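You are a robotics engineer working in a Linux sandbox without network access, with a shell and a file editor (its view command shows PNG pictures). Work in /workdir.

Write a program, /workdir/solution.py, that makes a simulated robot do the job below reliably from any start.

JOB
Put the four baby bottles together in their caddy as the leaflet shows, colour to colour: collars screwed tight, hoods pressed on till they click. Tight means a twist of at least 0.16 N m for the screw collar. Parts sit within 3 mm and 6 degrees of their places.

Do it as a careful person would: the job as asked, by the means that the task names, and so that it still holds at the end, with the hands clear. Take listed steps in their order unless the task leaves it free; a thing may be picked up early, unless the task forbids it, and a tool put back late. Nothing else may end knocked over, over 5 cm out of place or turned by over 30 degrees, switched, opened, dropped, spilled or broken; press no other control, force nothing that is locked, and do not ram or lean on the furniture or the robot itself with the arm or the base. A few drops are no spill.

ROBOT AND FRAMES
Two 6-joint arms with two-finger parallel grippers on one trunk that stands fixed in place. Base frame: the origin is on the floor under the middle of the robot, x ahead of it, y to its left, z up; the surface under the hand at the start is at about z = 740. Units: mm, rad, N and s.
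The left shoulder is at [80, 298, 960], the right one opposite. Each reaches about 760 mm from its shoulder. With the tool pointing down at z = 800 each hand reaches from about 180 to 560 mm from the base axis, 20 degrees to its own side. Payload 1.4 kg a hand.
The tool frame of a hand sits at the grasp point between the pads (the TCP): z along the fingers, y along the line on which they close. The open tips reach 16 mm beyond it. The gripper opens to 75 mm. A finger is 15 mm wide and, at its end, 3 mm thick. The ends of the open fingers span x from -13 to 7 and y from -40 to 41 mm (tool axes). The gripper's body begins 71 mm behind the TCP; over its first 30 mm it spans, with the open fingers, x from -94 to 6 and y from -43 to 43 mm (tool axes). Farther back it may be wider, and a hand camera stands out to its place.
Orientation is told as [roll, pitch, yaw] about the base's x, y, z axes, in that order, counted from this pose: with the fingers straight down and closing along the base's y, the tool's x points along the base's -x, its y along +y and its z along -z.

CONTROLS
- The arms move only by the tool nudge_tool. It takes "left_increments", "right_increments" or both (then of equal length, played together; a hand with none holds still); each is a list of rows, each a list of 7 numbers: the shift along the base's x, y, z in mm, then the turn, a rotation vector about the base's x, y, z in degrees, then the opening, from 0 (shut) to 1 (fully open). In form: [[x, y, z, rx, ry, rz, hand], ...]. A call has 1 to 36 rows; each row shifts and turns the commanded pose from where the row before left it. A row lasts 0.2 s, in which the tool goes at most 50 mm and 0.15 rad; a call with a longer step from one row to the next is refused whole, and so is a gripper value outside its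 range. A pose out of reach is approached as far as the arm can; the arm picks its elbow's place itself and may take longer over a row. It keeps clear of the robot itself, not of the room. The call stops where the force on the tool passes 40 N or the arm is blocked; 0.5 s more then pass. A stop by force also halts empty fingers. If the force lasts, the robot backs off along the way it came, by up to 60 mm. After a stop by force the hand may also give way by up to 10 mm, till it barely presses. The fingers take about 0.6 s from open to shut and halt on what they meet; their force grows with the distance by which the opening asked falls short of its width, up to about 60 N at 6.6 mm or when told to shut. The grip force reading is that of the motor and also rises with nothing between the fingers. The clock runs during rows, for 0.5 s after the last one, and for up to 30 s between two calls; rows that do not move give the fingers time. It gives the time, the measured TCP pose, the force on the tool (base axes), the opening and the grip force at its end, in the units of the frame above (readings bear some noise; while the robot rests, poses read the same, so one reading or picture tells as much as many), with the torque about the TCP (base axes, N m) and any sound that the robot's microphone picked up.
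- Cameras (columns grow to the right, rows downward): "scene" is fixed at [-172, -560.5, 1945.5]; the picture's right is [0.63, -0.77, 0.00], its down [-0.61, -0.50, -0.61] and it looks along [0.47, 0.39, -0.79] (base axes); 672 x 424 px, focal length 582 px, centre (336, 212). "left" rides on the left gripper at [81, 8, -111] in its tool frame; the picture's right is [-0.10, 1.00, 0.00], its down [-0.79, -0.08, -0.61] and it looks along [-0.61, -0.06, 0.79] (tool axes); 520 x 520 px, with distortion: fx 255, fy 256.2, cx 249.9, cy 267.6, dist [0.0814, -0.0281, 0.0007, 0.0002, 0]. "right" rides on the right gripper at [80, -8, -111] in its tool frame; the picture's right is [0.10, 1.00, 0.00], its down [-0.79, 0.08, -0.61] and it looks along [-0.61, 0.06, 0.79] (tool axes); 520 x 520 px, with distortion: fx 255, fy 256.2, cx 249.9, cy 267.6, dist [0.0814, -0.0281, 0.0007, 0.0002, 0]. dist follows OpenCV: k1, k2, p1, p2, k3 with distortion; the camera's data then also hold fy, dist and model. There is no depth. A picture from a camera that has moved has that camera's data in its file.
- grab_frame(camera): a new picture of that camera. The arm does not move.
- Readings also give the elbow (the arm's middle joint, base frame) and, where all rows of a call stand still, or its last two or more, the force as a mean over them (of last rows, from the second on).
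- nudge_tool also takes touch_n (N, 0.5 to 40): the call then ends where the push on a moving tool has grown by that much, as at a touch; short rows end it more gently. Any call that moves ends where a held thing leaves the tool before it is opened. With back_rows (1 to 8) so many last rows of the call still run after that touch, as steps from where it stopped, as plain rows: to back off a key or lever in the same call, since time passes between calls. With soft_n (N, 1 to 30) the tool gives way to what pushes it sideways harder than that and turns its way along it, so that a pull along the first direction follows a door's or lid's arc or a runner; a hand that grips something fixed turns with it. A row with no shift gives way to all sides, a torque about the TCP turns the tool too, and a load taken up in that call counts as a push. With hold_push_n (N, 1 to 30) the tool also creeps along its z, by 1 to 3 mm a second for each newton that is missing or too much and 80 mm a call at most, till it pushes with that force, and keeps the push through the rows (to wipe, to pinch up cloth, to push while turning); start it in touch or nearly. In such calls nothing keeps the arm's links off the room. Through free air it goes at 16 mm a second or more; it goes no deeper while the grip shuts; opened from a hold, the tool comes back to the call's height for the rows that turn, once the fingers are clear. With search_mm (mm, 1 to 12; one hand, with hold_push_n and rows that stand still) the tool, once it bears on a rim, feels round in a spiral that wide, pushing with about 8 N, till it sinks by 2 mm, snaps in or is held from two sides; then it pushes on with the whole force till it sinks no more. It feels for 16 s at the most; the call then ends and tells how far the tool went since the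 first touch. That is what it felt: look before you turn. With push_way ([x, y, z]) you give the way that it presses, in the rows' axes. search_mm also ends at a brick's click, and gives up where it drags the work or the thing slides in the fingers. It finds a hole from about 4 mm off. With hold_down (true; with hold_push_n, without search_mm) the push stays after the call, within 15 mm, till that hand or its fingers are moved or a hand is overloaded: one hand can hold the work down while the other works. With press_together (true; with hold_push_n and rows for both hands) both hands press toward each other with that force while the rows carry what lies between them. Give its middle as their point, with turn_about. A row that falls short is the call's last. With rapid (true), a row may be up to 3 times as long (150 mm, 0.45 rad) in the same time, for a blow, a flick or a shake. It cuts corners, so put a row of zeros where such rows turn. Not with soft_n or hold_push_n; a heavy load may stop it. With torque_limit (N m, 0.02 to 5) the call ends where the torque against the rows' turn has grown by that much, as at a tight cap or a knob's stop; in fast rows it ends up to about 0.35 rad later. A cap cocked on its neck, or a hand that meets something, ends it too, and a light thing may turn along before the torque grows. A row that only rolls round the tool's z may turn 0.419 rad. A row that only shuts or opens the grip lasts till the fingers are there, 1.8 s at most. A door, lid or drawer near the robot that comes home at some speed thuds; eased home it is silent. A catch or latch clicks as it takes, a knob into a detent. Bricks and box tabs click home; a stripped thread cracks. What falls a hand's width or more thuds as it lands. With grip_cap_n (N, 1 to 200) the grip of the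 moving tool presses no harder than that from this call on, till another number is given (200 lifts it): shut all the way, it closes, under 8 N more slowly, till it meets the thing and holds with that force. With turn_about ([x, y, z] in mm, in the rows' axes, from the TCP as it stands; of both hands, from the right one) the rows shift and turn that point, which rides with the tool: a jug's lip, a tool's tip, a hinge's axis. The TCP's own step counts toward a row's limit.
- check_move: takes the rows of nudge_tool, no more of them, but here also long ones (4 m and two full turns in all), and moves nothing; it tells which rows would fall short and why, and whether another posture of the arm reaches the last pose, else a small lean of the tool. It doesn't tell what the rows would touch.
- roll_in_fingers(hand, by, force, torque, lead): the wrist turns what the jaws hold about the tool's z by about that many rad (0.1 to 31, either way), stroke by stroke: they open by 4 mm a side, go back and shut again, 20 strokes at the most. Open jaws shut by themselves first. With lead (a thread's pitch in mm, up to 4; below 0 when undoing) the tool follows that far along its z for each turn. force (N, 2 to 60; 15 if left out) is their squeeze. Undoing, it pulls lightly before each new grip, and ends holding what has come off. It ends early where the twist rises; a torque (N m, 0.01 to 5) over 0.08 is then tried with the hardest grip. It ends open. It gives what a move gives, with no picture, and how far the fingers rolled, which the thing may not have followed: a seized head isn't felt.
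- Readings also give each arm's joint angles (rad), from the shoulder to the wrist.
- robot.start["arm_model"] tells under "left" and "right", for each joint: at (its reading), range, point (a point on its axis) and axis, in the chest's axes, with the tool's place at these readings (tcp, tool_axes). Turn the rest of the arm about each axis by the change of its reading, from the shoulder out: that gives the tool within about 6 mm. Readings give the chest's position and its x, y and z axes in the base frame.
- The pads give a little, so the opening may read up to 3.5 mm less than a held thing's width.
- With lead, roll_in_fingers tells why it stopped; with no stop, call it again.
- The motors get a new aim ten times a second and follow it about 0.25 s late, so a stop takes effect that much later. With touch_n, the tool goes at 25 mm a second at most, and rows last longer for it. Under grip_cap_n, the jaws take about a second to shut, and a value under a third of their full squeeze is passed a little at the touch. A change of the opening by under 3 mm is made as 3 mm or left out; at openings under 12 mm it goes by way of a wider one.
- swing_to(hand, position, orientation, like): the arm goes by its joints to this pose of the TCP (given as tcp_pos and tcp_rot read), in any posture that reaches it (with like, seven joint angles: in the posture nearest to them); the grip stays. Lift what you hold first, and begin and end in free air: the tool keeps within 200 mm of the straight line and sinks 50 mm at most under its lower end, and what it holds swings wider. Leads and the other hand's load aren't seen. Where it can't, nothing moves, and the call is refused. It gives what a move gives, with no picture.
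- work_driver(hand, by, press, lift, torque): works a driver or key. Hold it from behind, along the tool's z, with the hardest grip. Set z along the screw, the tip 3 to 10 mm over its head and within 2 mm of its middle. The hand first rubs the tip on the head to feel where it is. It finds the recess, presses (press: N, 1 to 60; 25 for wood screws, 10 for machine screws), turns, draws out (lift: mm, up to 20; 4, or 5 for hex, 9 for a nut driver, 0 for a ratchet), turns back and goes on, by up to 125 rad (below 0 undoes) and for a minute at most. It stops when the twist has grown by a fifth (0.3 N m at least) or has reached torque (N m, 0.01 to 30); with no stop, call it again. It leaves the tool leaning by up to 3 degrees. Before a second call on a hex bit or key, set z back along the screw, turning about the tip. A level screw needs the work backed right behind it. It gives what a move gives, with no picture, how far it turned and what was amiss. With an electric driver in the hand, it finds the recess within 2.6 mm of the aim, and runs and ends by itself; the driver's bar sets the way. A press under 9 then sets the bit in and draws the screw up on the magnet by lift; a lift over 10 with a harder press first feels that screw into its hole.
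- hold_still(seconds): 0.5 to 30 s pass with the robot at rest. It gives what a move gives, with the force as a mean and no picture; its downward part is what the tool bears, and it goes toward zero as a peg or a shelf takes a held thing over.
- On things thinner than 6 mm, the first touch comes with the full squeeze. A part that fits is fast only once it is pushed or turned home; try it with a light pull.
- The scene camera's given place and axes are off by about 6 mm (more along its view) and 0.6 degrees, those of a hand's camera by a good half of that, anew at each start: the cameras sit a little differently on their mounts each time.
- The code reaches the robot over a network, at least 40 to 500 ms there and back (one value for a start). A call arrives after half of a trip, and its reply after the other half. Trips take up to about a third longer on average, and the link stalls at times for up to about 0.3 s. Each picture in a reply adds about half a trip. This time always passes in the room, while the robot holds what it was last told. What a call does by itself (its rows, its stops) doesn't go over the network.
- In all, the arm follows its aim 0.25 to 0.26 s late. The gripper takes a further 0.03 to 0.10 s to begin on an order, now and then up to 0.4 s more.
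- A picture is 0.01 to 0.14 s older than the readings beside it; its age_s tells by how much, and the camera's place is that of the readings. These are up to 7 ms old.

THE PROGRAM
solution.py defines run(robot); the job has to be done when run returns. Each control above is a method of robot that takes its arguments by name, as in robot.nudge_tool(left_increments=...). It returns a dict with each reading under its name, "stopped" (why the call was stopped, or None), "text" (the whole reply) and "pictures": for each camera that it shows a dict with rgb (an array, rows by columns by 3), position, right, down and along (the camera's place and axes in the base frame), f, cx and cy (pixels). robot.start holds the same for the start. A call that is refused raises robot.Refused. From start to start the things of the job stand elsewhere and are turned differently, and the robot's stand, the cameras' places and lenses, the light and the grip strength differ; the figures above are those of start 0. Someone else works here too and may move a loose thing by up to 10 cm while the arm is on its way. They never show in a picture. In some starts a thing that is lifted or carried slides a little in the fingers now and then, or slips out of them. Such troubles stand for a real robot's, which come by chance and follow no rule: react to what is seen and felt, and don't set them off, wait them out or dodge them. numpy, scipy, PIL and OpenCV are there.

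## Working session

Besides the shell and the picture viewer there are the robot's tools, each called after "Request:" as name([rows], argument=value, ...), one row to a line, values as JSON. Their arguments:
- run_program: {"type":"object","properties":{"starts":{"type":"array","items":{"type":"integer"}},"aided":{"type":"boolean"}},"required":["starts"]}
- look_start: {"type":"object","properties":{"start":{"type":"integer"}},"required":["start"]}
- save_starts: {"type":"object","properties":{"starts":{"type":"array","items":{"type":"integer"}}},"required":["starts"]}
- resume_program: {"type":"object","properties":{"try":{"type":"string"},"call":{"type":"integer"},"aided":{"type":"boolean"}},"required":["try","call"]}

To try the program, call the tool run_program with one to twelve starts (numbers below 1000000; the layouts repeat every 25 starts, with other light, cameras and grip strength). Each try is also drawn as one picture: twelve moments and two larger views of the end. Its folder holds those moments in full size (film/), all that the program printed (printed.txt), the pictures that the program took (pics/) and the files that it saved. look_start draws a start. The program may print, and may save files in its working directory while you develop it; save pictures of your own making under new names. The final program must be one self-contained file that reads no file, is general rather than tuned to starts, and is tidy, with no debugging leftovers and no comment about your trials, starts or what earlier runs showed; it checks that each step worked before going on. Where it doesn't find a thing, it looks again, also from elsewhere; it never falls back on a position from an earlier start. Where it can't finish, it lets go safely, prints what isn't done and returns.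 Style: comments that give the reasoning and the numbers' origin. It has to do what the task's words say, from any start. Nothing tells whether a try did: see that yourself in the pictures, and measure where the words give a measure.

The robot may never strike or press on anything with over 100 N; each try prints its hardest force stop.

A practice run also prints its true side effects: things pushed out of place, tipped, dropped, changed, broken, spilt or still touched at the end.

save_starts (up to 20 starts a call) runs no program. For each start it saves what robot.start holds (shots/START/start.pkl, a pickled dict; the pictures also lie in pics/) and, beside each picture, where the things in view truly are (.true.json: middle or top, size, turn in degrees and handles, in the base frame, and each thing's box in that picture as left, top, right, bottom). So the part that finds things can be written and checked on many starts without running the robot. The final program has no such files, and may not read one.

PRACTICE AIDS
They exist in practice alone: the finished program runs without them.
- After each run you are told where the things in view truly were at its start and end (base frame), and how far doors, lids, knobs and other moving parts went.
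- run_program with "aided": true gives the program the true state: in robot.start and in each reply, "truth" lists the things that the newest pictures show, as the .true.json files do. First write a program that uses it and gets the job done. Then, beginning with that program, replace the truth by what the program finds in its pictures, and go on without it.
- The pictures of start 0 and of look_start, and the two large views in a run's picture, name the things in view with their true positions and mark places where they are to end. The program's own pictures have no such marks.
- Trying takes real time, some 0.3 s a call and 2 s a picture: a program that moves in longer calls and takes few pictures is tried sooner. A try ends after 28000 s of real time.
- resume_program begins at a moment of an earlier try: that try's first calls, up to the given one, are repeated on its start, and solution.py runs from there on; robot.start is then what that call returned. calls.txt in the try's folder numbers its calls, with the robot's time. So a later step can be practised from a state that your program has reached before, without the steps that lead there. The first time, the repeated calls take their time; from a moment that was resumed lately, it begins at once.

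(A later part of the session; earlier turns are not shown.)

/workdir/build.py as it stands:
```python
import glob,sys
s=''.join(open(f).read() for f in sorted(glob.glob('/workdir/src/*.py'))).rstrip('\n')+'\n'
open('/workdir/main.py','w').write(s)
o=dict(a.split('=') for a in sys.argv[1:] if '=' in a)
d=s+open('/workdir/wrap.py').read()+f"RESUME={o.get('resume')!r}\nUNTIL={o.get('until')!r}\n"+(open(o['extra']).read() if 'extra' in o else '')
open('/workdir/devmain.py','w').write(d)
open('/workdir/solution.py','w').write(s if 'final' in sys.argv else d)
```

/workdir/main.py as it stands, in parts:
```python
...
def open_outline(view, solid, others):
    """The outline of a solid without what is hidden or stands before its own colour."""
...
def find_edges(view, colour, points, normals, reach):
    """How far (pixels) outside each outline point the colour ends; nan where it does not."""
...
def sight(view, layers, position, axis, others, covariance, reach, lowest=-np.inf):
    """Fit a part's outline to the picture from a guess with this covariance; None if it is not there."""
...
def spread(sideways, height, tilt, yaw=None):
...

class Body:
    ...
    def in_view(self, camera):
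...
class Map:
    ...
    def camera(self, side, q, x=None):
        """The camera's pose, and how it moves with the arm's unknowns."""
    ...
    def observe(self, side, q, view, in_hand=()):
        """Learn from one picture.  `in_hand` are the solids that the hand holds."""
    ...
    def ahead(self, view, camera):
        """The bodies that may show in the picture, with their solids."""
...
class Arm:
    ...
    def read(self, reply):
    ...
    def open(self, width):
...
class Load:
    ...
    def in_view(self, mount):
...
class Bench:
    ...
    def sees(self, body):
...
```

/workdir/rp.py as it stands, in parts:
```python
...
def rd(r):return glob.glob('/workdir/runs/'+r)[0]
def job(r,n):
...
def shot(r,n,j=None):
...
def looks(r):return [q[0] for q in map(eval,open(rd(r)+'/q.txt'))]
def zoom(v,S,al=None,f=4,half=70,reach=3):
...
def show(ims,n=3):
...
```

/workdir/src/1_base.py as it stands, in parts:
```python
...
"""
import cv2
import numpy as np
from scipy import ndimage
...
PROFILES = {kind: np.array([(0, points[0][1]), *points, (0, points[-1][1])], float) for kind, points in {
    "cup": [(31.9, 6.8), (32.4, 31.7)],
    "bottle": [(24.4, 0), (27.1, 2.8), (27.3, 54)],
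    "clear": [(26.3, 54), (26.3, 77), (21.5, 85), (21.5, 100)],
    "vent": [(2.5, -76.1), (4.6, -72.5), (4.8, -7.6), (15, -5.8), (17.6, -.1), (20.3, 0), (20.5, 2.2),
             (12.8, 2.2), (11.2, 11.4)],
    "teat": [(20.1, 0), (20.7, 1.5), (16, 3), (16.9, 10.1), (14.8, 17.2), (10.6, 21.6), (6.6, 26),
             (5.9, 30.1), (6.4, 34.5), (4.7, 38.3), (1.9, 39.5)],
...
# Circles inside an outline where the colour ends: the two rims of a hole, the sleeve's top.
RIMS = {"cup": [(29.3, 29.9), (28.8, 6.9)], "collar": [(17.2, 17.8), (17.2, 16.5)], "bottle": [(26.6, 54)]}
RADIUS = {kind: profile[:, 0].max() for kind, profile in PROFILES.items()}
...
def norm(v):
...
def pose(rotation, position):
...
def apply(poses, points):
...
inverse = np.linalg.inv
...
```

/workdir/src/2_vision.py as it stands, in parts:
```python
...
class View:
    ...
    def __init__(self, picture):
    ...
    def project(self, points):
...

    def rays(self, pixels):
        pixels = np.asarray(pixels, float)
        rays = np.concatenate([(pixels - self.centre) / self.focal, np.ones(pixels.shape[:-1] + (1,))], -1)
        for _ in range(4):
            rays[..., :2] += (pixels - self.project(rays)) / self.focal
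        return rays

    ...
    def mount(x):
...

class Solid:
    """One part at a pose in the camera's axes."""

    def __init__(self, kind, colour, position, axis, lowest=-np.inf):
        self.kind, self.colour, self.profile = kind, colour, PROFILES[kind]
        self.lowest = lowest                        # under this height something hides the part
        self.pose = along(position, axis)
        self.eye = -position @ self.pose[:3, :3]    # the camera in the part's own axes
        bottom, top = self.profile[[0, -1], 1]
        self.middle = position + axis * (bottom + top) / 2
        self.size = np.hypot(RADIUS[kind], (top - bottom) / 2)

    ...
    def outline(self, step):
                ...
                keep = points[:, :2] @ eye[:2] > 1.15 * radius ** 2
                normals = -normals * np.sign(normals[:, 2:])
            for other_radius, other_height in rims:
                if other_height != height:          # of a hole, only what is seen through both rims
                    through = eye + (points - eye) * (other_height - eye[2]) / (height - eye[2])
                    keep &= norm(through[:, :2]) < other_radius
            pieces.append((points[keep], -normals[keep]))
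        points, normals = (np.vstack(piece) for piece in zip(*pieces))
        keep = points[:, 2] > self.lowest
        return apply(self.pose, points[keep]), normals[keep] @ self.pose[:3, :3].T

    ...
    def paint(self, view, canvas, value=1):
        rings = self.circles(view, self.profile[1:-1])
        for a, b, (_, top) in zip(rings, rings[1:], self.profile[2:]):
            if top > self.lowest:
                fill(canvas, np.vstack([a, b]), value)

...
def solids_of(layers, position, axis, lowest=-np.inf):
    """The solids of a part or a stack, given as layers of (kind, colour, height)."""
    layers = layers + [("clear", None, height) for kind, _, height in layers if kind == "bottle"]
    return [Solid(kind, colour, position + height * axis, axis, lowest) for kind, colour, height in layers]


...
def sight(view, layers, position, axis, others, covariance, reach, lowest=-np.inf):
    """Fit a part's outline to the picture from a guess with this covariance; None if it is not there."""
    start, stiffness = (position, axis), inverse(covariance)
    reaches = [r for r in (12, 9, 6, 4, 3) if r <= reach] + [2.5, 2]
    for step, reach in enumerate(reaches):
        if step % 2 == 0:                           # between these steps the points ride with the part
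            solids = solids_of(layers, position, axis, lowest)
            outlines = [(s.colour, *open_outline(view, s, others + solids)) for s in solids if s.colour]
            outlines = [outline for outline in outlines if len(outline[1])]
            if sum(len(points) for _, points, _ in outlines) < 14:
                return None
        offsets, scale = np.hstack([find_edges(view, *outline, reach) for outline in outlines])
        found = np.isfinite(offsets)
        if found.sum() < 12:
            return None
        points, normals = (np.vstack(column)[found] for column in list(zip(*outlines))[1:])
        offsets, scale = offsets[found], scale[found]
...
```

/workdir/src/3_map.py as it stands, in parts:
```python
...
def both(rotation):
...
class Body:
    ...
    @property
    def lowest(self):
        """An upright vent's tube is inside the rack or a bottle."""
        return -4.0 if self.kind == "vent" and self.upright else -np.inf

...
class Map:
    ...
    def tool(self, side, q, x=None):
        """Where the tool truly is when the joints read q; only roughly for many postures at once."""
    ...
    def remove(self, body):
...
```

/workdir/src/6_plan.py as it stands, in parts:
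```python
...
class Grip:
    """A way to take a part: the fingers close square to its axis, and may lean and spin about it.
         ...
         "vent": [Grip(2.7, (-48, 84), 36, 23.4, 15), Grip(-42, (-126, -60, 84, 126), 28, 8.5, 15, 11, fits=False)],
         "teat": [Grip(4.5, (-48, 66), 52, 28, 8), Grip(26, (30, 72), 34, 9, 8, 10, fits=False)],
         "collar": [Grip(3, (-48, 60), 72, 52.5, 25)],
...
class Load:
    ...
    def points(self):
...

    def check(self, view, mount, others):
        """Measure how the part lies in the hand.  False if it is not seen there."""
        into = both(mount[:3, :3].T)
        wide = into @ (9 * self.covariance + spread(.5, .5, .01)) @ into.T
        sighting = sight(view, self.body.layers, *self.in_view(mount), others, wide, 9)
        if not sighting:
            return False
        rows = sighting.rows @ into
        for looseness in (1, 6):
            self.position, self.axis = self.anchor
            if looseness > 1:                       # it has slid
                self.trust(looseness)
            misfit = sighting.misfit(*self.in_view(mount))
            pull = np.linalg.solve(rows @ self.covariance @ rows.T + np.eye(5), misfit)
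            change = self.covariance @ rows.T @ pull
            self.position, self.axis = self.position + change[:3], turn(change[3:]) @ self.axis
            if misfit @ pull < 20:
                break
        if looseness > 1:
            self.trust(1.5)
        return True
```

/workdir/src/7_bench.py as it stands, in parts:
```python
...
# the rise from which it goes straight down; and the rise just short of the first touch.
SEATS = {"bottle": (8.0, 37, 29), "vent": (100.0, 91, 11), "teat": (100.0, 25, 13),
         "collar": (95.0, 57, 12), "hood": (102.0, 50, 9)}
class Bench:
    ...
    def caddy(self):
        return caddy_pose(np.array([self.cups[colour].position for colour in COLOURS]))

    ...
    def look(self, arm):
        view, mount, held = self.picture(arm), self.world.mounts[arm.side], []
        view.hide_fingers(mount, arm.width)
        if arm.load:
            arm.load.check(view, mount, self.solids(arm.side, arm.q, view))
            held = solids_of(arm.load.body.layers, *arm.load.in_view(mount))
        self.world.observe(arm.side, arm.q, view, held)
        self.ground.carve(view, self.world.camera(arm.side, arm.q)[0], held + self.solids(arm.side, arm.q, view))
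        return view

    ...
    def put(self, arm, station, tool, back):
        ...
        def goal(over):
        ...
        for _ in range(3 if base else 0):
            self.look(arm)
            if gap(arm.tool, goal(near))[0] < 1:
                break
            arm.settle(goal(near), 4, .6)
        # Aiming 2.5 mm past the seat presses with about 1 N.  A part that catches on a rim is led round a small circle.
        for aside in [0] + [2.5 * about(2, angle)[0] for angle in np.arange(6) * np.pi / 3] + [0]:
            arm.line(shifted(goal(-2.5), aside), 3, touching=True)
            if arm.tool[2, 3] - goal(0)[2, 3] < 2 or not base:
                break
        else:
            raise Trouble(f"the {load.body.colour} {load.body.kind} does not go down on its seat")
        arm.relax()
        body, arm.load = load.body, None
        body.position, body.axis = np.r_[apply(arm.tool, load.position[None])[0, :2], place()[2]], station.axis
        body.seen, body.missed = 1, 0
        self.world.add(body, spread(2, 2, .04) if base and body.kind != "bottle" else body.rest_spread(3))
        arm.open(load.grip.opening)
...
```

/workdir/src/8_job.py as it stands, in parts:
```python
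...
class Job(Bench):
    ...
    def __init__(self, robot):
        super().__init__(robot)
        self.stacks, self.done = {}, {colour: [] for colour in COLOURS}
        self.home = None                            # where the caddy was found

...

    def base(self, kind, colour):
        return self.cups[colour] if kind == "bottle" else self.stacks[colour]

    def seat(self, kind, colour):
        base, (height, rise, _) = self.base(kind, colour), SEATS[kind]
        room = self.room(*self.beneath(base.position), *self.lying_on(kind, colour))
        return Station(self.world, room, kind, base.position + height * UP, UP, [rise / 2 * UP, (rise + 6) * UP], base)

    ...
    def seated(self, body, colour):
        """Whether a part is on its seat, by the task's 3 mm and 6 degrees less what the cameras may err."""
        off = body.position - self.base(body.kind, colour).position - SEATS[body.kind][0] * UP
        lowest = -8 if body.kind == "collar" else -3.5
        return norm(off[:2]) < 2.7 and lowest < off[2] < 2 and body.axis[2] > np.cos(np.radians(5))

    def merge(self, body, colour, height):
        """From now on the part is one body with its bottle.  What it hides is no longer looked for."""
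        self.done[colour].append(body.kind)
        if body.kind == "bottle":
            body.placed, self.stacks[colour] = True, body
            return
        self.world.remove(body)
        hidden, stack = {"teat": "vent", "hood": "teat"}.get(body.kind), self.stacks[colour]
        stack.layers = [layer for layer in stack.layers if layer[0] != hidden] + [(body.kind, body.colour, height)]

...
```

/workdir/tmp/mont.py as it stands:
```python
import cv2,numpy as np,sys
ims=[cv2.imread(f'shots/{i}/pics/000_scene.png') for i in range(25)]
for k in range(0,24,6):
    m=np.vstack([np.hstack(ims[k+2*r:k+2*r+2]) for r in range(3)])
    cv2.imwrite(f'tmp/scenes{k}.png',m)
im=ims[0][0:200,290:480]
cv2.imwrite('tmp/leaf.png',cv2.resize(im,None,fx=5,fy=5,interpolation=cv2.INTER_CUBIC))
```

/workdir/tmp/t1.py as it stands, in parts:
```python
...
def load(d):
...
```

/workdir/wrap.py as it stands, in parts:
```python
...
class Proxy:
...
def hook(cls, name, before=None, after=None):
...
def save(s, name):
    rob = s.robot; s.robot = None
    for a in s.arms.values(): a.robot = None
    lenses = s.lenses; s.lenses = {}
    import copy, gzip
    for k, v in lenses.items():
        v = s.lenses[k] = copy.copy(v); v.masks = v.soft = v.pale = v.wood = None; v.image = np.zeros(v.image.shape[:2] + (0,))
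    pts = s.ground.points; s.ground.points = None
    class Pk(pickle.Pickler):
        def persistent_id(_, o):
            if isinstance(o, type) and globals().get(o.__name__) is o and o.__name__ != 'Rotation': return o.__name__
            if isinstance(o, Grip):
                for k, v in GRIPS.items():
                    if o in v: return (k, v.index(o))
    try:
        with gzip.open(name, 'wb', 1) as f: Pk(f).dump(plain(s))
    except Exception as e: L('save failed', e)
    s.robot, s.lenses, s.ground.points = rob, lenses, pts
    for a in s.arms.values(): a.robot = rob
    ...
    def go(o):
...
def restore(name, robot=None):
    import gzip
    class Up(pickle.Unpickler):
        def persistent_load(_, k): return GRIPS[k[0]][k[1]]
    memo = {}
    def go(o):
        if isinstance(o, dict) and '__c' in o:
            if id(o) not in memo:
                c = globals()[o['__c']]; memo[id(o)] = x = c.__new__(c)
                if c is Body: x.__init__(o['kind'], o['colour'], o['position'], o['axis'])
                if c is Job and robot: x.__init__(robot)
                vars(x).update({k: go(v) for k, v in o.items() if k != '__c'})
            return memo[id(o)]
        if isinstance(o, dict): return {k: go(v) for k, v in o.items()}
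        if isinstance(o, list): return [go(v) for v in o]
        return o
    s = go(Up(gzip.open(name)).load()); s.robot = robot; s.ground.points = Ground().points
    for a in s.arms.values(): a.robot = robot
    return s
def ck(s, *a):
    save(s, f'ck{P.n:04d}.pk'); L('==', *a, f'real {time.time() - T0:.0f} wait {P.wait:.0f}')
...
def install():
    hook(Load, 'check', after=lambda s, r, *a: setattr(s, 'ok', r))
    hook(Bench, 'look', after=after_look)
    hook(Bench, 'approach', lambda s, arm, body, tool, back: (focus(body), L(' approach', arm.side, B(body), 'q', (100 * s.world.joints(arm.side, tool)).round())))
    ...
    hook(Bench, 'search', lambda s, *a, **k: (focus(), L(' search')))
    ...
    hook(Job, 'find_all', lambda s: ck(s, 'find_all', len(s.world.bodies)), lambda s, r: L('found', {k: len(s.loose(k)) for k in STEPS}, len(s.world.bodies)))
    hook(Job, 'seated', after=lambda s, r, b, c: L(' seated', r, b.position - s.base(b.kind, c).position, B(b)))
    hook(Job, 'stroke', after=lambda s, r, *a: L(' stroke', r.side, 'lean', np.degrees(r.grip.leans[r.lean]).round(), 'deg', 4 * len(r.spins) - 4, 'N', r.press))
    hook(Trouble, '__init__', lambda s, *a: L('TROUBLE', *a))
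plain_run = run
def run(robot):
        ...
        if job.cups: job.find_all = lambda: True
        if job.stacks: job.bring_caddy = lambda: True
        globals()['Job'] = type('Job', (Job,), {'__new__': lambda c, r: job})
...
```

```bash
cd /workdir && ./lg 028_start12 334 392; echo; ./lg 028_start12 745 790; sed -n 334,392p runs/028_start12/calls.txt | awk '{printf "%s:%s ", $1, substr($4,1,1)}'; cat runs/013_start12/solution.py | tail -30; grep -n -i teat runs/013_start12/printed.txt | head
```

```text
 334 547 look r n12 | -yellow bottle [489.8 -129.8 748.1] t0 s6 T [-6.8 -0.2 -0.1] tilt 0 | +blue vent [489.6 -129.5 848.7] t1 s2 T [-5.6 0.5 -0.4] tilt 0
 334 547 == fit vent real 268 wait 242
 334 547 seated True [-0.2 0.3 100.7] blue vent [489.6 -129.5 848.7] t1 s2
 334 547 == fit vent real 268 wait 242
 334 547 == fit teat real 268 wait 242
 334 547 take grip 4.5 lean 12.0 cost 0.0 0.0 seat [489.8 -129.8 848.1]
 334 547 approach right tan teat [549. -379.5 740.3] t0 s19 q [-16. 101. 117. 74. 157. -2.]
 336 556 look r n3 | +tan teat [549. -379.5 740.3] t0 s20 T [-8. 0.5 -0.3] tilt 0
 338 558 look r n3 | +tan teat [548.9 -379.5 740.3] t0 s21 T [-7.9 0.5 -0.3] tilt 0
 342 564 settle off [-4.3 0.5 -3.9]
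 343 564 look r n3 | +tan teat [548.9 -379.6 740.3] t0 s22 T [-7.9 0.6 -0.3] tilt 0
 348 572 shut 27.7 4.8
 350 574 look r n1 load UNSEEN in [2.5 0. 22.4] a-12.1 w25.1 at [549.7 -379.6 760.2] T [-6.7 0.6 -0.2] tilt 0 | Xtan teat [548.9 -379.6 740.3] t0 s22 T [-5.9 0.6 19.7] tilt 0
 350 574 put q [39. 74. 123. 96. 157. 0.]
 352 579 look r n6 load UNSEEN in [2.5 0. 22.4] a-12.1 w25.1 at [488.3 -126.6 880.7] T [-5.6 0.5 -2.7] tilt 1 | +yellow bottle [489.6 -130. 748.3] t0 s7 T [-6.6 0. -0.3] tilt 0
 357 584 look r n6 load UNSEEN in [2.5 0. 22.4] a-12.1 w25.1 at [490.2 -129.2 861.4] T [-5.5 0.2 -2.4] tilt 1 | +yellow bottle [489.5 -130.2 748.4] t0 s8 T [-6.5 0.2 -0.4] tilt 0
 361 590 settle off [1.6 -0.1 -0.1]
 362 590 look r n6 load UNSEEN in [2.5 0. 22.4] a-12.1 w25.1 at [488.3 -131.3 861.6] T [-5.3 1.3 -2.6] tilt 0 | +yellow bottle [489.6 -130.6 748.4] t0 s9 T [-6.6 0.6 -0.4] tilt 0
 366 595 settle off [0.1 -0.9 -1.]
 367 595 look r n6 load UNSEEN in [2.5 0. 22.4] a-12.1 w25.1 at [488.9 -128.8 862.5] T [-5.9 0.8 -2.5] tilt 0 | +yellow bottle [489.5 -130.5 748.4] t0 s10 T [-6.5 0.5 -0.4] tilt 0
 378 615 TROUBLE the tan teat does not go down on its seat
 380 618 look r n6 load ok in [1.8 0.3 32.6] a-24.3 w31.4 at [492.8 -128.2 865.7] T [-9.1 0.1 7.3] tilt 4 | +yellow bottle [489.5 -130.8 748.4] t0 s11 T [-6.5 0.8 -0.4] tilt 0
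 380 618 put q [90. 91. 138. 64. 156. -1.]
 382 624 look r n3 load ok in [-0.1 1. 40.2] a-29.5 w31.4 at [354.1 64.8 759.1] T [-15. -12.8 14.2] tilt 10
 391 636 look r n8 | +tan teat [353.7 50.4 739.9] t0 s2 T [-6.7 -1.4 0.1] tilt 0
 391 636 == fit teat real 335 wait 304
 391 636 take grip 4.5 lean 12.0 cost 0.0 0.0 seat [489.6 -130.2 848.3]
 391 636 approach right tan teat [353.7 50.4 739.9] t0 s2 q [88. 87. 144. 62. 156. -2.]

 745 1148 look r n11 | +tan teat [404.9 -236.8 740.3] t0 s51 T [-6.9 -0.2 -0.3] tilt 0
 747 1150 look r n8 | +tan teat [404.9 -236.8 740.3] t0 s52 T [-6.9 -0.2 -0.3] tilt 0
 751 1156 settle off [-1.6 -0. -1.3]
 752 1156 look r n8 | +tan teat [404.9 -236.8 740.3] t0 s53 T [-6.9 -0.2 -0.3] tilt 0
 757 1164 shut 26.7 4.5
 759 1166 look r n6 load ok in [-4.1 1.9 46.2] a-17.6 w27.1 at [425.9 -232.2 744.1] T [-27.1 -3.5 16.9] tilt 1 | Xtan teat [404.9 -236.8 740.3] t0 s53 T [-6.2 1.1 20.7] tilt 1
 759 1166 put q [67. 90. 97. 84. 158. 3.]
 761 1172 look r n3 load ok in [-5.1 2.7 48.4] a-18.3 w27.1 at [495.5 39.7 881.8] T [-20.5 -12.9 19.3] tilt 6 | +teal bottle [489.3 35.3 748.2] t1 s71 T [-7.3 -1.3 -0.2] tilt 0
 768 1182 settle off [-0.9 -2. -5.4]
 769 1182 look r n4 load ok in [-4.7 2.6 48.4] a-19.8 w27.1 at [487.8 35.4 862.9] T [-20.7 -11.6 19.3] tilt 6 | +teal bottle [489.3 35.4 748.2] t1 s72 T [-7.3 -1.4 -0.2] tilt 0
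 773 1187 settle off [-1.9 -0.1 -2.2]
 774 1187 look r n3 load ok in [-5.2 2.7 49.] a-18.2 w27.1 at [490.3 37.3 863.] T [-21.6 -12.8 19.1] tilt 4 | -teal bottle [489.3 35.5 748.2] t1 s72 T [-7.3 -1.5 -0.2] tilt 0
 778 1193 settle off [-1.5 -0.4 -3.2]
 779 1193 look r n3 load ok in [-4.9 2.7 49.1] a-19.6 w27.1 at [490.4 35.7 862.7] T [-21.3 -12. 20.5] tilt 6 | +teal bottle [489.4 35.4 748.2] t1 s73 T [-7.4 -1.4 -0.2] tilt 0
 783 1198 settle off [-2.2 -1.3 -0.6]
 786 1203 !! None ['heard: thud']
 788 1206 look r n3 | +teal bottle [489.4 35.3 748.2] t1 s74 T [-7.4 -1.3 -0.2] tilt 0 | -tan teat [493.9 38.2 848.2] t0 s1 T [-46.7 -49. -77.8] tilt 136
 788 1206 == fit teat real 732 wait 671
 788 1206 search
 790 1210 look r n7
334:g 335:n 336:g 337:n 338:g 339:n 340:n 341:n 342:n 343:g 344:n 345:n 346:n 347:n 348:n 349:n 350:g 351:n 352:g 353:n 354:n 355:n 356:n 357:g 358:n 359:n 360:n 361:n 362:g 363:n 364:n 365:n 366:n 367:g 368:n 369:n 370:n 371:n 372:n 373:n 374:n 375:n 376:n 377:n 378:n 379:n 380:g 381:n 382:g 383:n 384:n 385:n 386:n 387:n 388:n 389:n 390:n 391:g 392:n import sys;sys.path.insert(0,'/workdir')
from dev import *
def run(robot):
    b=Dev(robot);h='right';b.quiet=True;b.tell();c=b.pos('bottle',0)
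    b.to(h,[420,-200,940],ori(15,10),op=.75);b.loc(h)
    pick(b,h,'teat',[398,-237,760],2.5,ori(15,10),8,op=.75,up=140);T=('teat',h)
    b.to(h,c+[0,0,110],ori(15,10));b.loc(h);servo(b,h,*T,c+[0,0,90]);look(b,h,'teat2');b.quiet=False
    for j in range(5): b.rel(h,[0,0,-4],v=4);b.tell(T)
    look(b,h,'teat3');b.rel(h,[0,0,0],op=.75);b.tell(T);b.rel(h,[0,0,60]);b.tell(T,('bottle',0));look(b,h,'teat4')
    b.quiet=True
    b.to(h,[260,-389,940],ori(0,0),op=1.);b.loc(h)
    pick(b,h,'collar',[253,-389,749],9,ori(0,0),30,up=180);T=('collar',h)
    b.to(h,c+[0,0,130],ori(15,0));b.loc(h);servo(b,h,*T,c+[0,0,112]);servo(b,h,*T,c+[0,0,72]);look(b,h,'collar2');b.quiet=False
    for j in range(7): b.rel(h,[0,0,-4],v=4);b.tell(T)
    look(b,h,'collar3')
4:     teat [398, -237, 760] [398.0, -237.0, 760.0] 39.0 0
5:     teat [398, -237, 760] [397.0, -234.0, 760.0] 39.0 0
7:     teat right [396.0, -234.0, 897.0] 39.0 1
9:     teat right [477.0, -130.0, 909.0] 39.0 0
10:     teat right [485.0, -127.0, 889.0] 39.0 0
11:     teat right [482.0, -131.0, 882.0] 39.0 1
13:     teat right [483.0, -131.0, 886.0] 39.0 1
15:     teat right [483.0, -131.0, 883.0] 39.0 1
17:     teat right [483.0, -131.0, 880.0] 39.0 0
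19:     teat right [485.0, -131.0, 878.0] 39.0 0
```

```bash
cd /workdir && sed -n 20,30p runs/013_start12/printed.txt | cut -c1-150; ./py mont.py 028_start12 2 343 350 362 380 759 334
```

```text
 r cmd [ 489. -132.  872.] err [-1.8  1.2  2.3] [ 0.2 -0.3 -0.2] F [-4.6, -0.8, 0.5] [0.0, 0.09, -0.05] w 27.1 5.8 
     teat right [484.0, -131.0, 873.0] 39.0 0
 r cmd [ 489. -132.  872.] err [-1.6  1.6  2.8] [-0.   0.  -0.2] F [-2.9, -0.5, -0.7] [0.01, 0.02, -0.04] w 56.1 0.1 
     teat right [484.0, -131.0, 868.0] 39.0 0
 r cmd [ 489. -132.  932.] err [-3.7 -0.2 -2.6] [ 0.   0.4 -0.1] F [10.1, 4.5, 2.1] [-0.04, 0.04, -0.08] w 56.1 0.1 
     teat right [484.0, -131.0, 868.0] 39.0 0
     bottle 0 [483.0, -131.0, 798.0] -93.0 0
   loc 433 0.23 [-1.4 -2.5  2.3] [ 0.7 -0.2  0.2]
   loc 416 0.25 [-0.7 -2.3  1.8] [ 0.7 -0.2  0.2]
   loc 307 0.3 [-0.1 -2.4  1.4] [ 0.6 -0.3  0.2]
     collar [253, -389, 749] [253.0, -389.0, 749.0] -17.0 0
```

View /workdir/tmp/a.png

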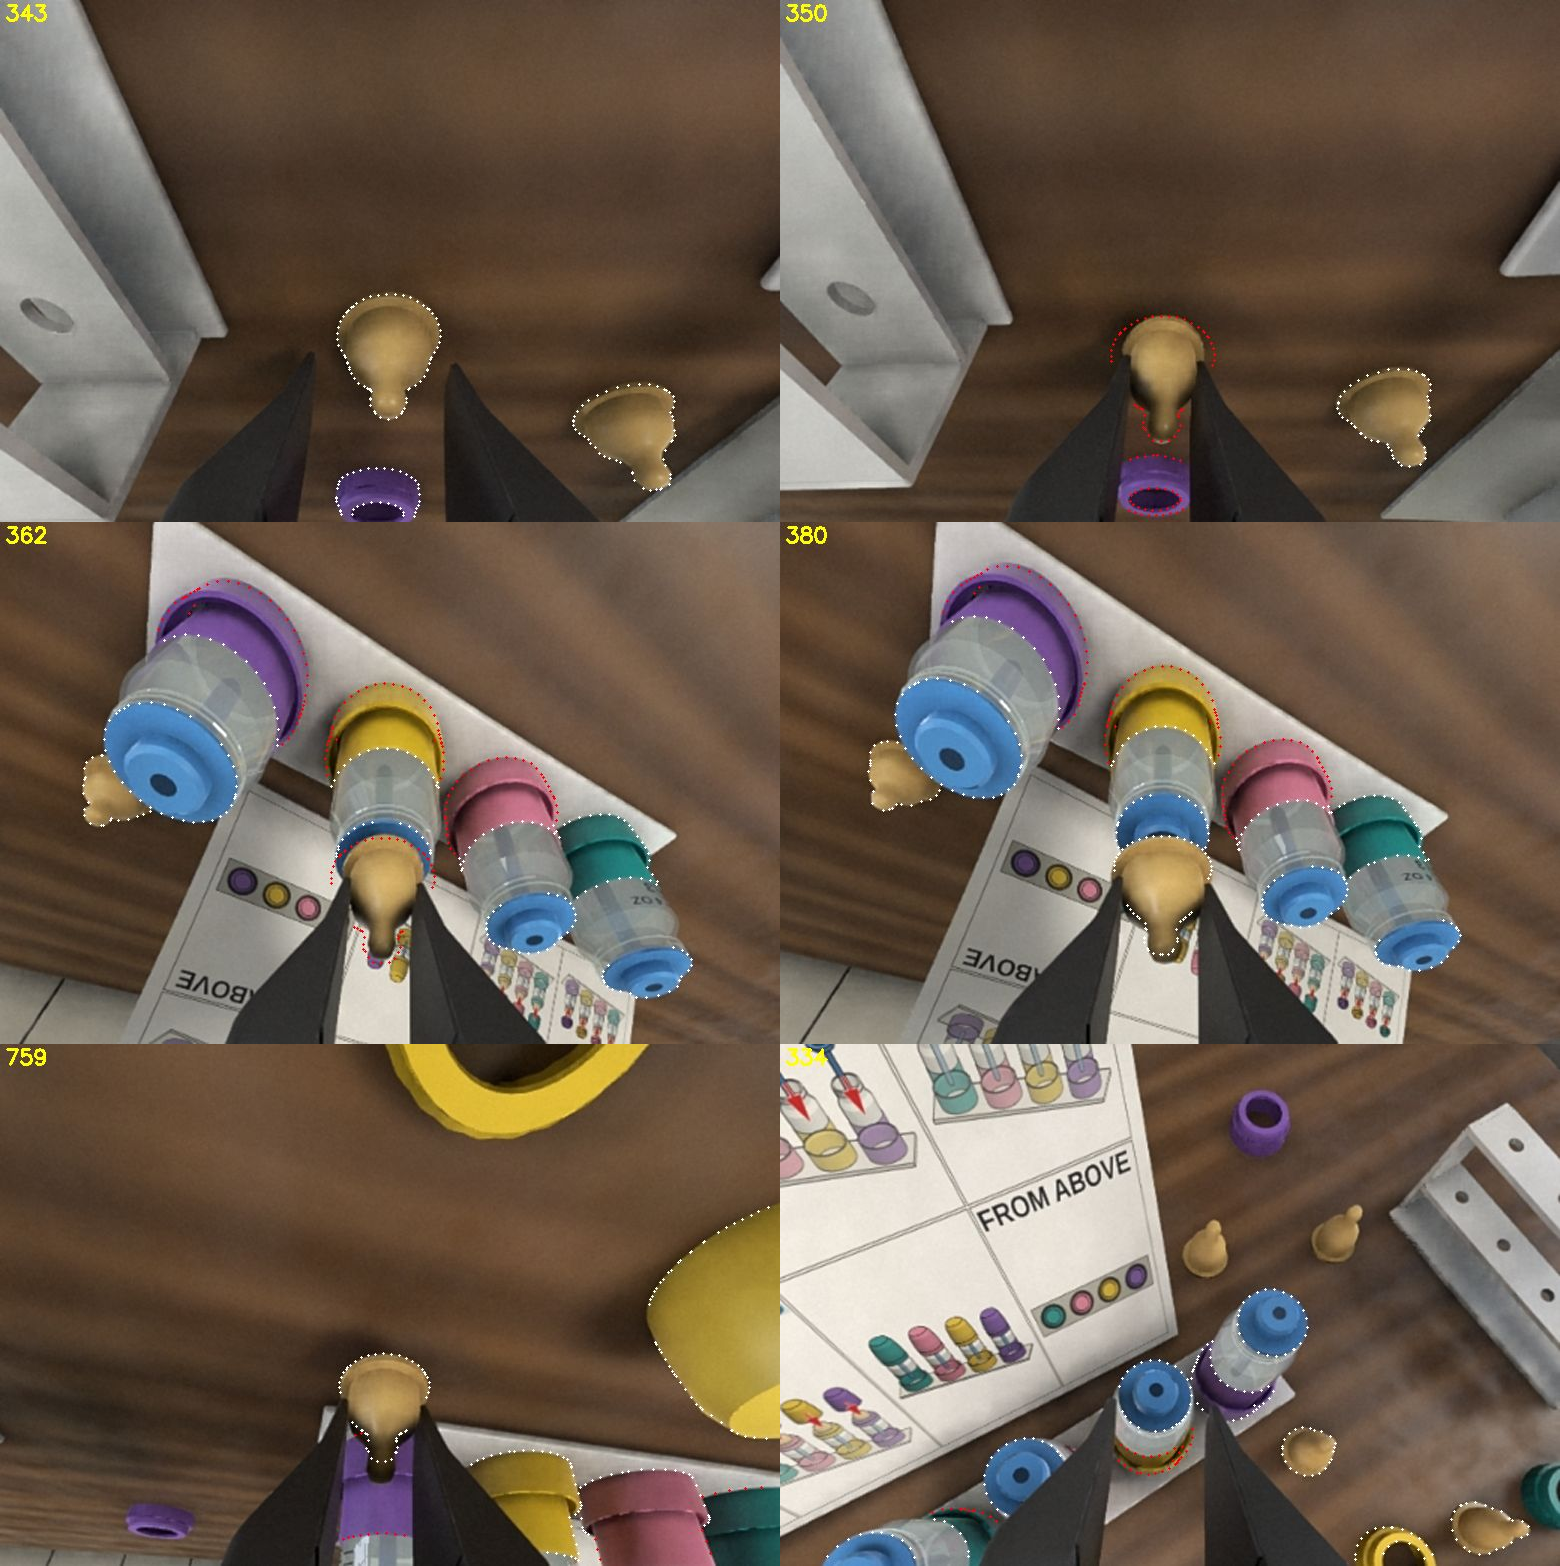

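```bash
cd /workdir && cat > tmp/u2.py <<'E'
from rp import *
r='028_start12';j=job(r,334);w=j.world;ims=[]
for n in (352,362,769):
    j=job(r,n);w=j.world
    h,q,wd,v=shot(r,n,j);w.observe(h,q,v);cam=w.camera(h,q)[0];A=w.ahead(v,cam);al=[s for S in A.values() for s in S]
    for c,cup in j.cups.items():
        if cup not in A:continue
        others=[s for b,S in A.items() if b is not cup for s in S]
        s=sight(v,cup.layers,*cup.in_view(cam),others,spread(2,2,.02),4)
        print(n,c,j.sees(cup),s and (round(s.support,2),s.count,(s.position-cup.in_view(cam)[0])@cam[:3,:3].T))
        if n!=352:ims.append(zoom(v,A[cup]+A[j.stacks[c]],al,half=48))
show(ims[:8],4)
E
./py tmp/u2.py
python3 - <<'E'
p='/workdir/wrap.py';s=open(p).read()
s=s.replace("    hook(Trouble,","""    ALOG = open('a.txt', 'w', buffering=1)
    hook(Arm, 'play', after=lambda s, r, aims, **k: ALOG.write(repr((P.n, s.side, len(aims), s.aim.round(5).tolist(), s.q.tolist(), s.sag.round(5).tolist(), bool(s.pushed.any()), bool(r), np.round(aims[-2] if len(aims) > 1 else aims[-1], 5).tolist())) + '\\n'))
    hook(Trouble,""")
open(p,'w').write(s)
E
```

```text
352 teal True (np.float64(0.87), np.int64(26), array([-0.73,  0.09,  0.1 ]))
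352 pink False None
352 yellow False None
352 purple False (np.float64(0.6), np.int64(44), array([-0.46, -0.22, -3.06]))
362 teal True (np.float64(0.87), np.int64(26), array([-0.47,  0.86, -1.5 ]))
362 pink False None
362 yellow False None
362 purple False (np.float64(0.6), np.int64(47), array([-0.02, -0.62, -2.45]))
769 teal False None
769 pink False (np.float64(0.77), np.int64(49), array([ 0.11,  0.29, -1.97]))
```

View /workdir/tmp/a.png

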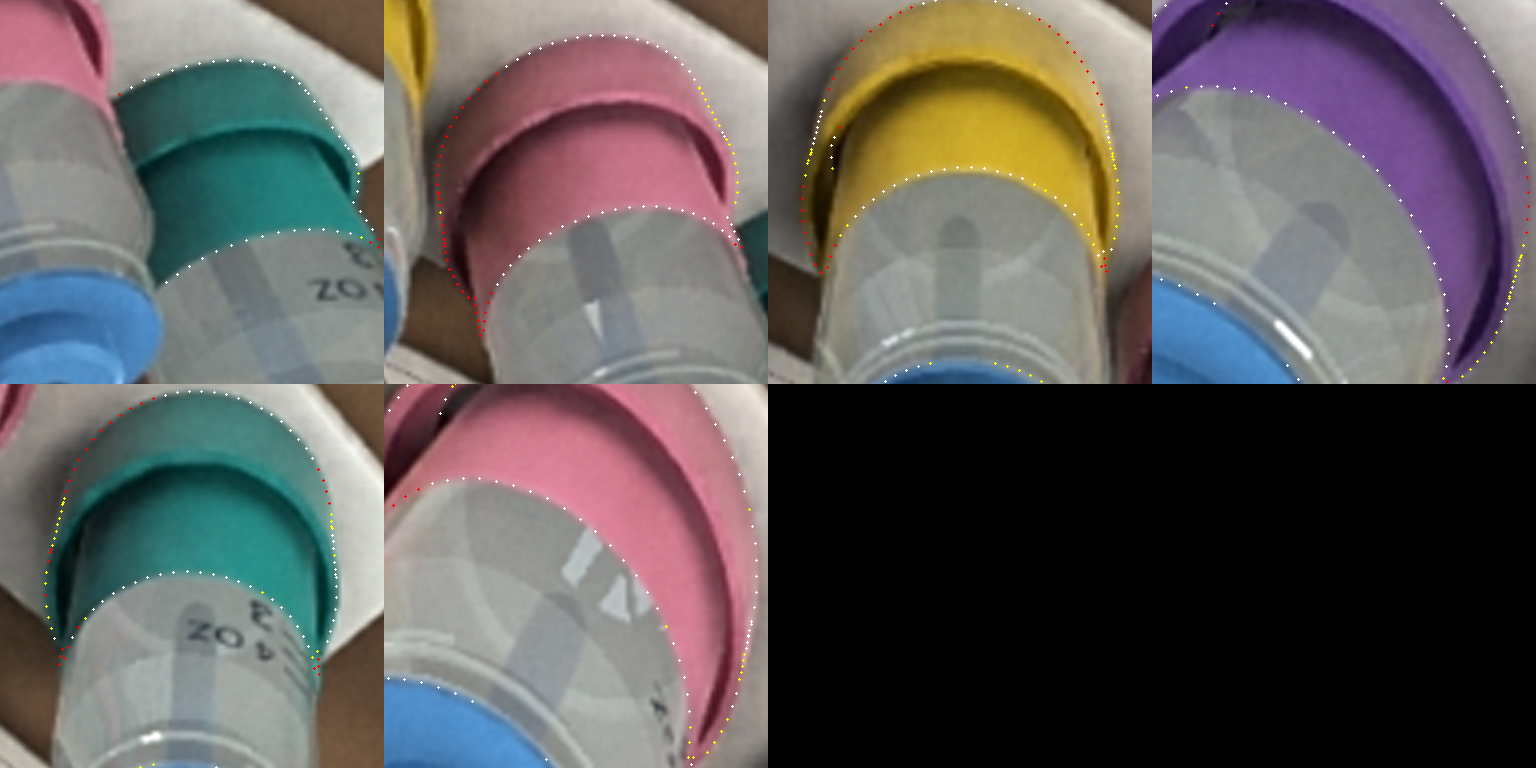

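```bash
cd /workdir && cat > tmp/u3.py <<'E'
from rp import *
import collections
D=collections.defaultdict(list)
runs=sys.argv[1:]
for ri,r in enumerate(runs):
    cks=sorted(int(f[-7:-3]) for f in glob.glob(rd(r)+'/ck*.pk'));LK=looks(r)
    for a,b in zip(cks,cks[1:]):
        ns=[n for n in LK if a<n<=b]
        if len(ns)>13:ns=ns[:6]
        j=job(r,a);w=j.world
        for n in ns:
            h,q,wd,v=shot(r,n,j);w.observe(h,q,v);cam=w.camera(h,q)[0];A=w.ahead(v,cam);al=[s for S in A.values() for s in S]
            if sum(j.sees(b) for b in A)<3:continue
            for body,S in A.items():
                if not(j.sees(body) or body.kind=='cup') or body.seen<4:continue
                for s in S:
                    if not s.colour or norm(s.middle)>400:continue
                    p,nn=open_outline(v,s,al)
                    if len(p)<8:continue
                    o,sc=find_edges(v,s.colour,p,nn,3);k=np.isfinite(o)
                    P=apply(inverse(s.pose),p[k]);N=nn[k]@s.pose[:3,:3];R=norm(P[:,:2])
                    D[s.kind+('' if s.kind==body.kind else '@')].append(np.c_[R,P[:,2],(N[:,:2]*P[:,:2]).sum(1)/R,N[:,2],o[k],sc[k],np.full(k.sum(),ri)])
pickle.dump({k:np.vstack(v) for k,v in D.items()},open('tmp/res.pkl','wb'))
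E
cat > tmp/u4.py <<'E'
from rp import *
D=pickle.load(open('tmp/res.pkl','rb'))
for k,d in D.items():
    kind=k.strip('@');C=np.vstack([PROFILES[kind][1:-1]]+[[x] for x in RIMS.get(kind,[])]);m=len(PROFILES[kind])-2
    W=np.zeros((len(d),len(C)));dist=norm(d[:,None,:2]-C);on=dist.min(1)<.02;W[on,dist.argmin(1)[on]]=1
    zz=C[:m,1]+np.arange(m)*1e-6
    for i in range(m):W[~on,i]=np.interp(d[~on,1],zz,np.eye(m)[i])
    A=np.c_[W*(d[:,2]*d[:,5])[:,None],W*(d[:,3]*d[:,5])[:,None],np.ones(len(d))];y=d[:,4];wt=np.ones(len(y))
    for it in range(8):
        x=np.linalg.solve(A.T@(A*wt[:,None])+np.eye(A.shape[1])*30,A.T@(wt*y));wt=1/(1+((y-A@x)/.5)**2)
    print(k,len(d),'blur',x[-1].round(2),'mad',np.median(abs(y)).round(2),np.median(abs(y-A@x)).round(2))
    print('   ',' '.join(f'({c[0]:.1f}{x[i]:+.1f},{c[1]:.1f}{x[len(C)+i]:+.1f})' for i,c in enumerate(C)))
E
time ./py tmp/u3.py 028_start12 028_start0 028_start5; ./py tmp/u4.py
```

```text
vent 5429 blur -0.06 mad 0.29 0.25
    (2.5+0.1,-76.1-0.0) (4.6+0.2,-72.5+0.1) (4.8+0.2,-7.6+0.1) (15.0-0.1,-5.8-0.1) (17.6+0.2,-0.1-0.1) (20.3+0.1,0.0+0.0) (20.5+0.0,2.2+0.0) (12.8+0.2,2.2+0.0) (11.2+0.1,11.4-0.1)
teat 15192 blur 0.05 mad 0.22 0.19
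    (20.1+0.2,0.0+0.8) (20.7-0.1,1.5-0.1) (16.0+0.0,3.0-0.0) (16.9-0.1,10.1+0.0) (14.8-0.2,17.2+0.1) (10.6-0.2,21.6-0.2) (6.6-0.2,26.0-0.1) (5.9-0.1,30.1-0.0) (6.4-0.1,34.5-0.1) (4.7-0.1,38.3-0.1) (1.9-0.1,39.5-0.2)
cup 43955 blur -0.39 mad 0.39 0.36
    (31.9+0.4,6.8+0.1) (32.4+0.1,31.7+0.2) (29.3-0.4,29.9+0.1) (28.8-0.3,6.9-0.0)
bottle 16086 blur -0.03 mad 0.24 0.2
    (24.4+0.0,0.0+0.2) (27.1+0.1,2.8-0.0) (27.3+0.0,54.0-0.0) (26.6-0.3,54.0-0.2)
hood 12689 blur 0.02 mad 0.2 0.18
    (27.4+0.0,0.0+0.0) (27.5-0.0,10.2+0.3) (26.2-0.1,22.0-0.2) (24.0-0.1,35.7+0.6) (18.8+0.2,47.4-0.3)
collar 17178 blur 0.11 mad 0.27 0.22
    (27.4-0.1,0.0-0.2) (27.3+0.2,9.5+0.4) (24.6+0.0,12.0+0.0) (24.0-0.2,17.3+0.1) (17.2+0.0,17.8+0.0) (17.2-0.0,16.5+0.6)
vent@ 13023 blur -0.01 mad 0.25 0.22
    (2.5+0.0,-76.1+0.0) (4.6+0.0,-72.5+0.0) (4.8+0.0,-7.6+0.0) (15.0+0.0,-5.8+0.0) (17.6+0.0,-0.1+0.0) (20.3+0.2,0.0+0.3) (20.5+0.2,2.2-0.1) (12.8+0.1,2.2+0.0) (11.2-0.2,11.4+0.0)
real	1m5.203s
user	1m3.818s
sys	0m0.564s
```

```bash
cd /workdir && python3 - <<'E'
p='/workdir/src/1_base.py';s=open(p).read()
s=s.replace('"bottle": [(26.6, 54)]','"bottle": [(26.3, 53.8)]').replace('"teat": [(20.1, 0), (20.7, 1.5)','"teat": [(20.1, .5), (20.6, 1.5)').replace('[(31.9, 6.8), (32.4, 31.7)]','[(32, 6.8), (32.1, 31.7)]')
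s=s.replace('import cv2\n','import copy\n\nimport cv2\n',1)
open(p,'w').write(s)
p='/workdir/src/2_vision.py';s=open(p).read()
s=s.replace('''    def rays(self, pixels):''','''    def squeezed(self, mount, share):
        """This view for a soft part that the fingers have squeezed to a share of its width."""
        view, warp = copy.copy(self), inverse(mount) @ np.diag([1, share, 1, 1]) @ mount
        view.project = lambda points: self.project(apply(warp, points))
        return view

    def rays(self, pixels):''')
s=s.replace('''    def __init__(self, kind, colour, position, axis, lowest=-np.inf):
        self.kind, self.colour, self.profile = kind, colour, PROFILES[kind]
        self.lowest = lowest                        # under this height something hides the part
''','''    def __init__(self, kind, colour, position, axis, span=WHOLE):
        self.kind, self.colour, self.profile = kind, colour, PROFILES[kind]
        self.span = span                            # the heights between which the part is plain to see
''').replace("class Solid:","WHOLE = (-np.inf, np.inf)\n\n\nclass Solid:")
s=s.replace("keep = points[:, 2] > self.lowest","keep = (points[:, 2] > self.span[0]) & (points[:, 2] < self.span[1])").replace("if top > self.lowest:","if top > self.span[0]:")
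s=s.replace("lowest=-np.inf","span=WHOLE").replace("axis, lowest)","axis, span)")
s=s.replace('''            outlines = [(s.colour, *open_outline(view, s, others + solids)) for s in solids if s.colour]
''','''            # A cup's wall mirrors the white base, so it is used only while there is nothing better.
            outlines = [(s.colour, *open_outline(view, s, others + solids)) for s in solids
                        if s.colour and (s.kind != "cup" or len(layers) == 1)]
''')
open(p,'w').write(s)
p='/workdir/src/3_map.py';s=open(p).read()
s=s.replace("def lowest(self)","def span(self)").replace('return -4.0 if self.kind == "vent" and self.upright else -np.inf','return (-4.0, np.inf) if self.kind == "vent" and self.upright else WHOLE').replace(".lowest",".span")
open(p,'w').write(s)
p='/workdir/src/6_plan.py';s=open(p).read()
s=s.replace('''    def check(self, view, mount, others):
        """Measure how the part lies in the hand.  False if it is not seen there."""
        into = both(mount[:3, :3].T)
''','''    def check(self, view, mount, width, others):
        """Measure how the part lies in the hand.  False if it is not seen there."""
        into, span = both(mount[:3, :3].T), WHOLE
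        if self.body.kind == "teat" and self.grip.fits:
            # It is 33.8 mm wide at rest; the pads give 1.9 mm.  Its nipple is lost in the hand's shadow.
            view, span = view.squeezed(mount, min(1, (width + 1.9) / 33.8)), (-1, 16)
''').replace("others, wide, 9)","others, wide, 9, span)")
s=s.replace("Grip(4.5, (-48, 66), 52, 28, 8)","Grip(4.5, (-48, 66), 52, 29, 5)")
open(p,'w').write(s)
p='/workdir/src/7_bench.py';s=open(p).read()
s=s.replace("arm.load.check(view, mount, self","arm.load.check(view, mount, arm.width, self")
s=s.replace('''            if arm.tool[2, 3] - goal(0)[2, 3] < 2 or not base:
''','''            # A squeezed teat stays up to 5 mm short on the vent's knob, and drops home once it is let go.
            if arm.tool[2, 3] - goal(0)[2, 3] < (6 if load.body.kind == "teat" else 2) or not base:
''').replace('"teat": (100.0, 25, 13)','"teat": (101.5, 24, 12)')
open(p,'w').write(s)
p='/workdir/src/8_job.py';s=open(p).read()
s=s.replace('''            body.placed, self.stacks[colour] = True, body
            return
''','''            self.world.remove(self.cups[colour])
            body.placed, self.cups[colour] = True, body
            body.layers.append(("cup", colour, -height))
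            return
''').replace("self.stacks[","self.cups[").replace("        self.stacks, self.done = {}, {colour","        self.done = {colour")
s=s.replace('''    def base(self, kind, colour):
        return self.cups[colour] if kind == "bottle" else self.cups[colour]

''','').replace("self.base(kind, colour)","self.cups[colour]").replace("self.base(body.kind, colour)","self.cups[colour]")
open(p,'w').write(s)
p='/workdir/wrap.py';s=open(p).read()
s=s.replace("s.base(b.kind, c)","s.cups[c]").replace("if job.stacks:","if any(job.done.values()):")
s=s.replace("    for a in s.arms.values(): a.robot = robot\n    return s","""    for a in s.arms.values(): a.robot = robot
    for c, b in vars(s).pop('stacks', {}).items(): s.world.remove(s.cups[c]); s.cups[c] = b; b.layers.append(('cup', c, -8.0))
    return s""")
open(p,'w').write(s)
E
grep -n "lowest" src/*.py; python3 build.py resume=/workdir/runs/028_start12/ck0334.pk; ./lg 028_start0 0 9999 '==|TROUBLE|seated|take|!!' | head -50 | grep -v "fit"; ./lg 028_start5 0 9999 '==|TROUBLE|seated|take|!!' | grep -v fit | head -30
```

```text
src/5_arm.py:160:        lowest = apply(self.world.tool(self.side, ends), points)[..., 2].min(1) - TABLE
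src/5_arm.py:163:            corners = [ends[0], *(raised(q, max(0, level - low)) for q, low in zip(ends, lowest)), ends[1]]
src/6_plan.py:7:    `height` is where the pads' lowest corner comes on the part.  `leans` (degrees) is the range of
src/8_job.py:158:        lowest = -8 if body.kind == "collar" else -3.5
src/8_job.py:159:        return norm(off[:2]) < 2.7 and lowest < off[2] < 2 and body.axis[2] > np.cos(np.radians(5))
 36 56 == find_all 24 real 27 wait 22
 43 76 == caddy [553.9 134.5] [497, 510, 535, 571] real 35 wait 29
 43 76 take grip 5 lean 6.0 cost 0.0 0.0 RELAY [400. -45. 740.]
 56 93 TROUBLE a place is out of reach
 70 107 == caddy [554.1 132.9] [497, 510, 535, 572] real 54 wait 44
 70 107 take grip 4.5 lean 12.0 cost 0.0 0.0 RELAY [400. -45. 740.]
 101 139 == caddy [554.8 133.9] [497, 511, 536, 572] real 71 wait 59
 122 162 == caddy [516.2 152.5] [493, 481, 482, 497] real 83 wait 70
 122 162 take grip 55 lean 12.0 cost 0.0 0.0 seat [551.8 270.7 748.2]
 161 200 seated True [-1.3 0. 8.] teal bottle [549.5 270.9 748.2] t0 s2
 161 200 take grip 55 lean 6.0 cost 0.0 0.1 seat [527.5 192.1 748.]
 199 238 seated True [1.4 -1.6 8.1] pink bottle [528.7 190.5 748.1] t0 s2
 199 238 take grip 55 lean 24.0 cost 0.1 0.1 seat [503.9 113.5 748.1]
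 237 277 seated True [0.2 0.8 7.8] yellow bottle [504.4 114.4 747.9] t0 s2
 237 277 take grip 55 lean 60.0 cost 0.8 0.8 seat [481. 35.1 748.]
 265 311 seated True [1.5 -0.9 7.5] purple bottle [482.6 34. 747.6] t0 s2
 266 317 take grip 2.7 lean 66.0 cost 0.4 1.0 seat [528.7 191.5 848.]
 312 364 seated True [0.1 -0.8 99.9] blue vent [529. 191.5 847.8] t0 s2
 312 364 take grip 2.7 lean -36.0 cost 0.6 0.9 seat [482.6 34.5 847.6]
 343 400 seated True [-0.6 0. 99.5] blue vent [482.5 34.9 847.1] t2 s2
 343 400 take grip -42 lean 114.0 cost 0.3 0.3 RELAY [380.4 -274.6 760.]
 368 436 take grip 2.7 lean 48.0 cost 0.3 0.5 seat [505.5 115.4 847.8]
 408 479 seated True [-0.2 -1.6 99.8] blue vent [505.5 114.5 847.5] t0 s2
 430 534 take grip -42 lean 84.0 cost 0.7 0.0 RELAY [380.4 -214.6 760.]
 452 570 take grip 2.7 lean 54.0 cost 0.6 0.6 seat [549.4 272.4 847.6]
 479 606 seated True [1.4 -0.1 99.6] blue vent [551.9 272.7 847.3] t0 s2
 479 606 take grip 4.5 lean 12.0 cost 0.0 0.0 seat [529.3 192.4 847.8]
 525 655 TROUBLE the tan teat does not go down on its seat
 36 73 == find_all 24 real 31 wait 26
 44 103 == caddy [494.3 116.8] [385, 441, 503, 571] real 42 wait 35
 45 111 take grip 55 lean 12.0 cost 0.0 0.0 RELAY [385. -75. 740.]
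 72 152 == caddy [493.2 115.6] [385, 440, 503, 571] real 63 wait 54
 97 196 == caddy [456.4 114.4] [401, 423, 458, 500] real 81 wait 71
 98 203 take grip 55 lean 12.0 cost 0.0 0.0 seat [425.5 87.6 747.7]
 138 264 seated True [0.5 -0.7 8.] pink bottle [424.7 87.8 747.8] t0 s2
 138 264 take grip 55 lean 18.0 cost 0.1 0.1 seat [553.1 190.7 748.]
 165 307 seated True [1.4 -0.2 8.] purple bottle [554.6 190.5 747.9] t0 s2
 165 307 take grip 55 lean 36.0 cost 0.3 0.3 seat [362.2 35.3 747.7]
 199 359 seated True [1.1 -0.7 7.7] teal bottle [363.3 34.4 747.5] t0 s2
 199 359 take grip 55 lean 42.0 cost 0.4 0.4 seat [489.6 138.8 748.]
 229 408 seated True [1.1 -0.2 7.6] yellow bottle [490.9 138.3 747.6] t0 s2
 230 415 take grip 2.7 lean 12.0 cost 0.0 0.0 seat [362.4 34.7 847.9]
 264 469 seated True [1.5 0.8 100.] blue vent [363.9 36. 848.2] t1 s2
 264 469 take grip 2.7 lean 60.0 cost 0.5 0.8 seat [425. 87.9 847.6]
 293 516 seated True [0.8 0. 99.8] blue vent [426.2 87.8 847.7] t0 s2
 293 516 take grip 2.7 lean 84.0 cost 2.6 1.7 seat [491.4 138.3 847.6]
 335 584 TROUBLE the blue vent does not go down on its seat
 350 611 take grip 2.7 lean 72.0 cost 0.4 1.2 seat [555.9 190.4 847.4]
 369 645 !! stopped in row 13 (right hand): the held thing left the tool; the commanded pose is now the measured one []
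 369 645 TROUBLE the right arm stopped: stopped in row 13 (right hand): the held thing left the tool; the commanded pose is now the measured one
 407 760 TROUBLE a vent is missing
 442 872 TROUBLE a vent is missing
 475 967 TROUBLE a vent is missing
 507 1072 TROUBLE a vent is missing
 539 1170 TROUBLE a vent is missing
 571 1274 TROUBLE a vent is missing
 571 1274 TROUBLE too many tries went wrong
```

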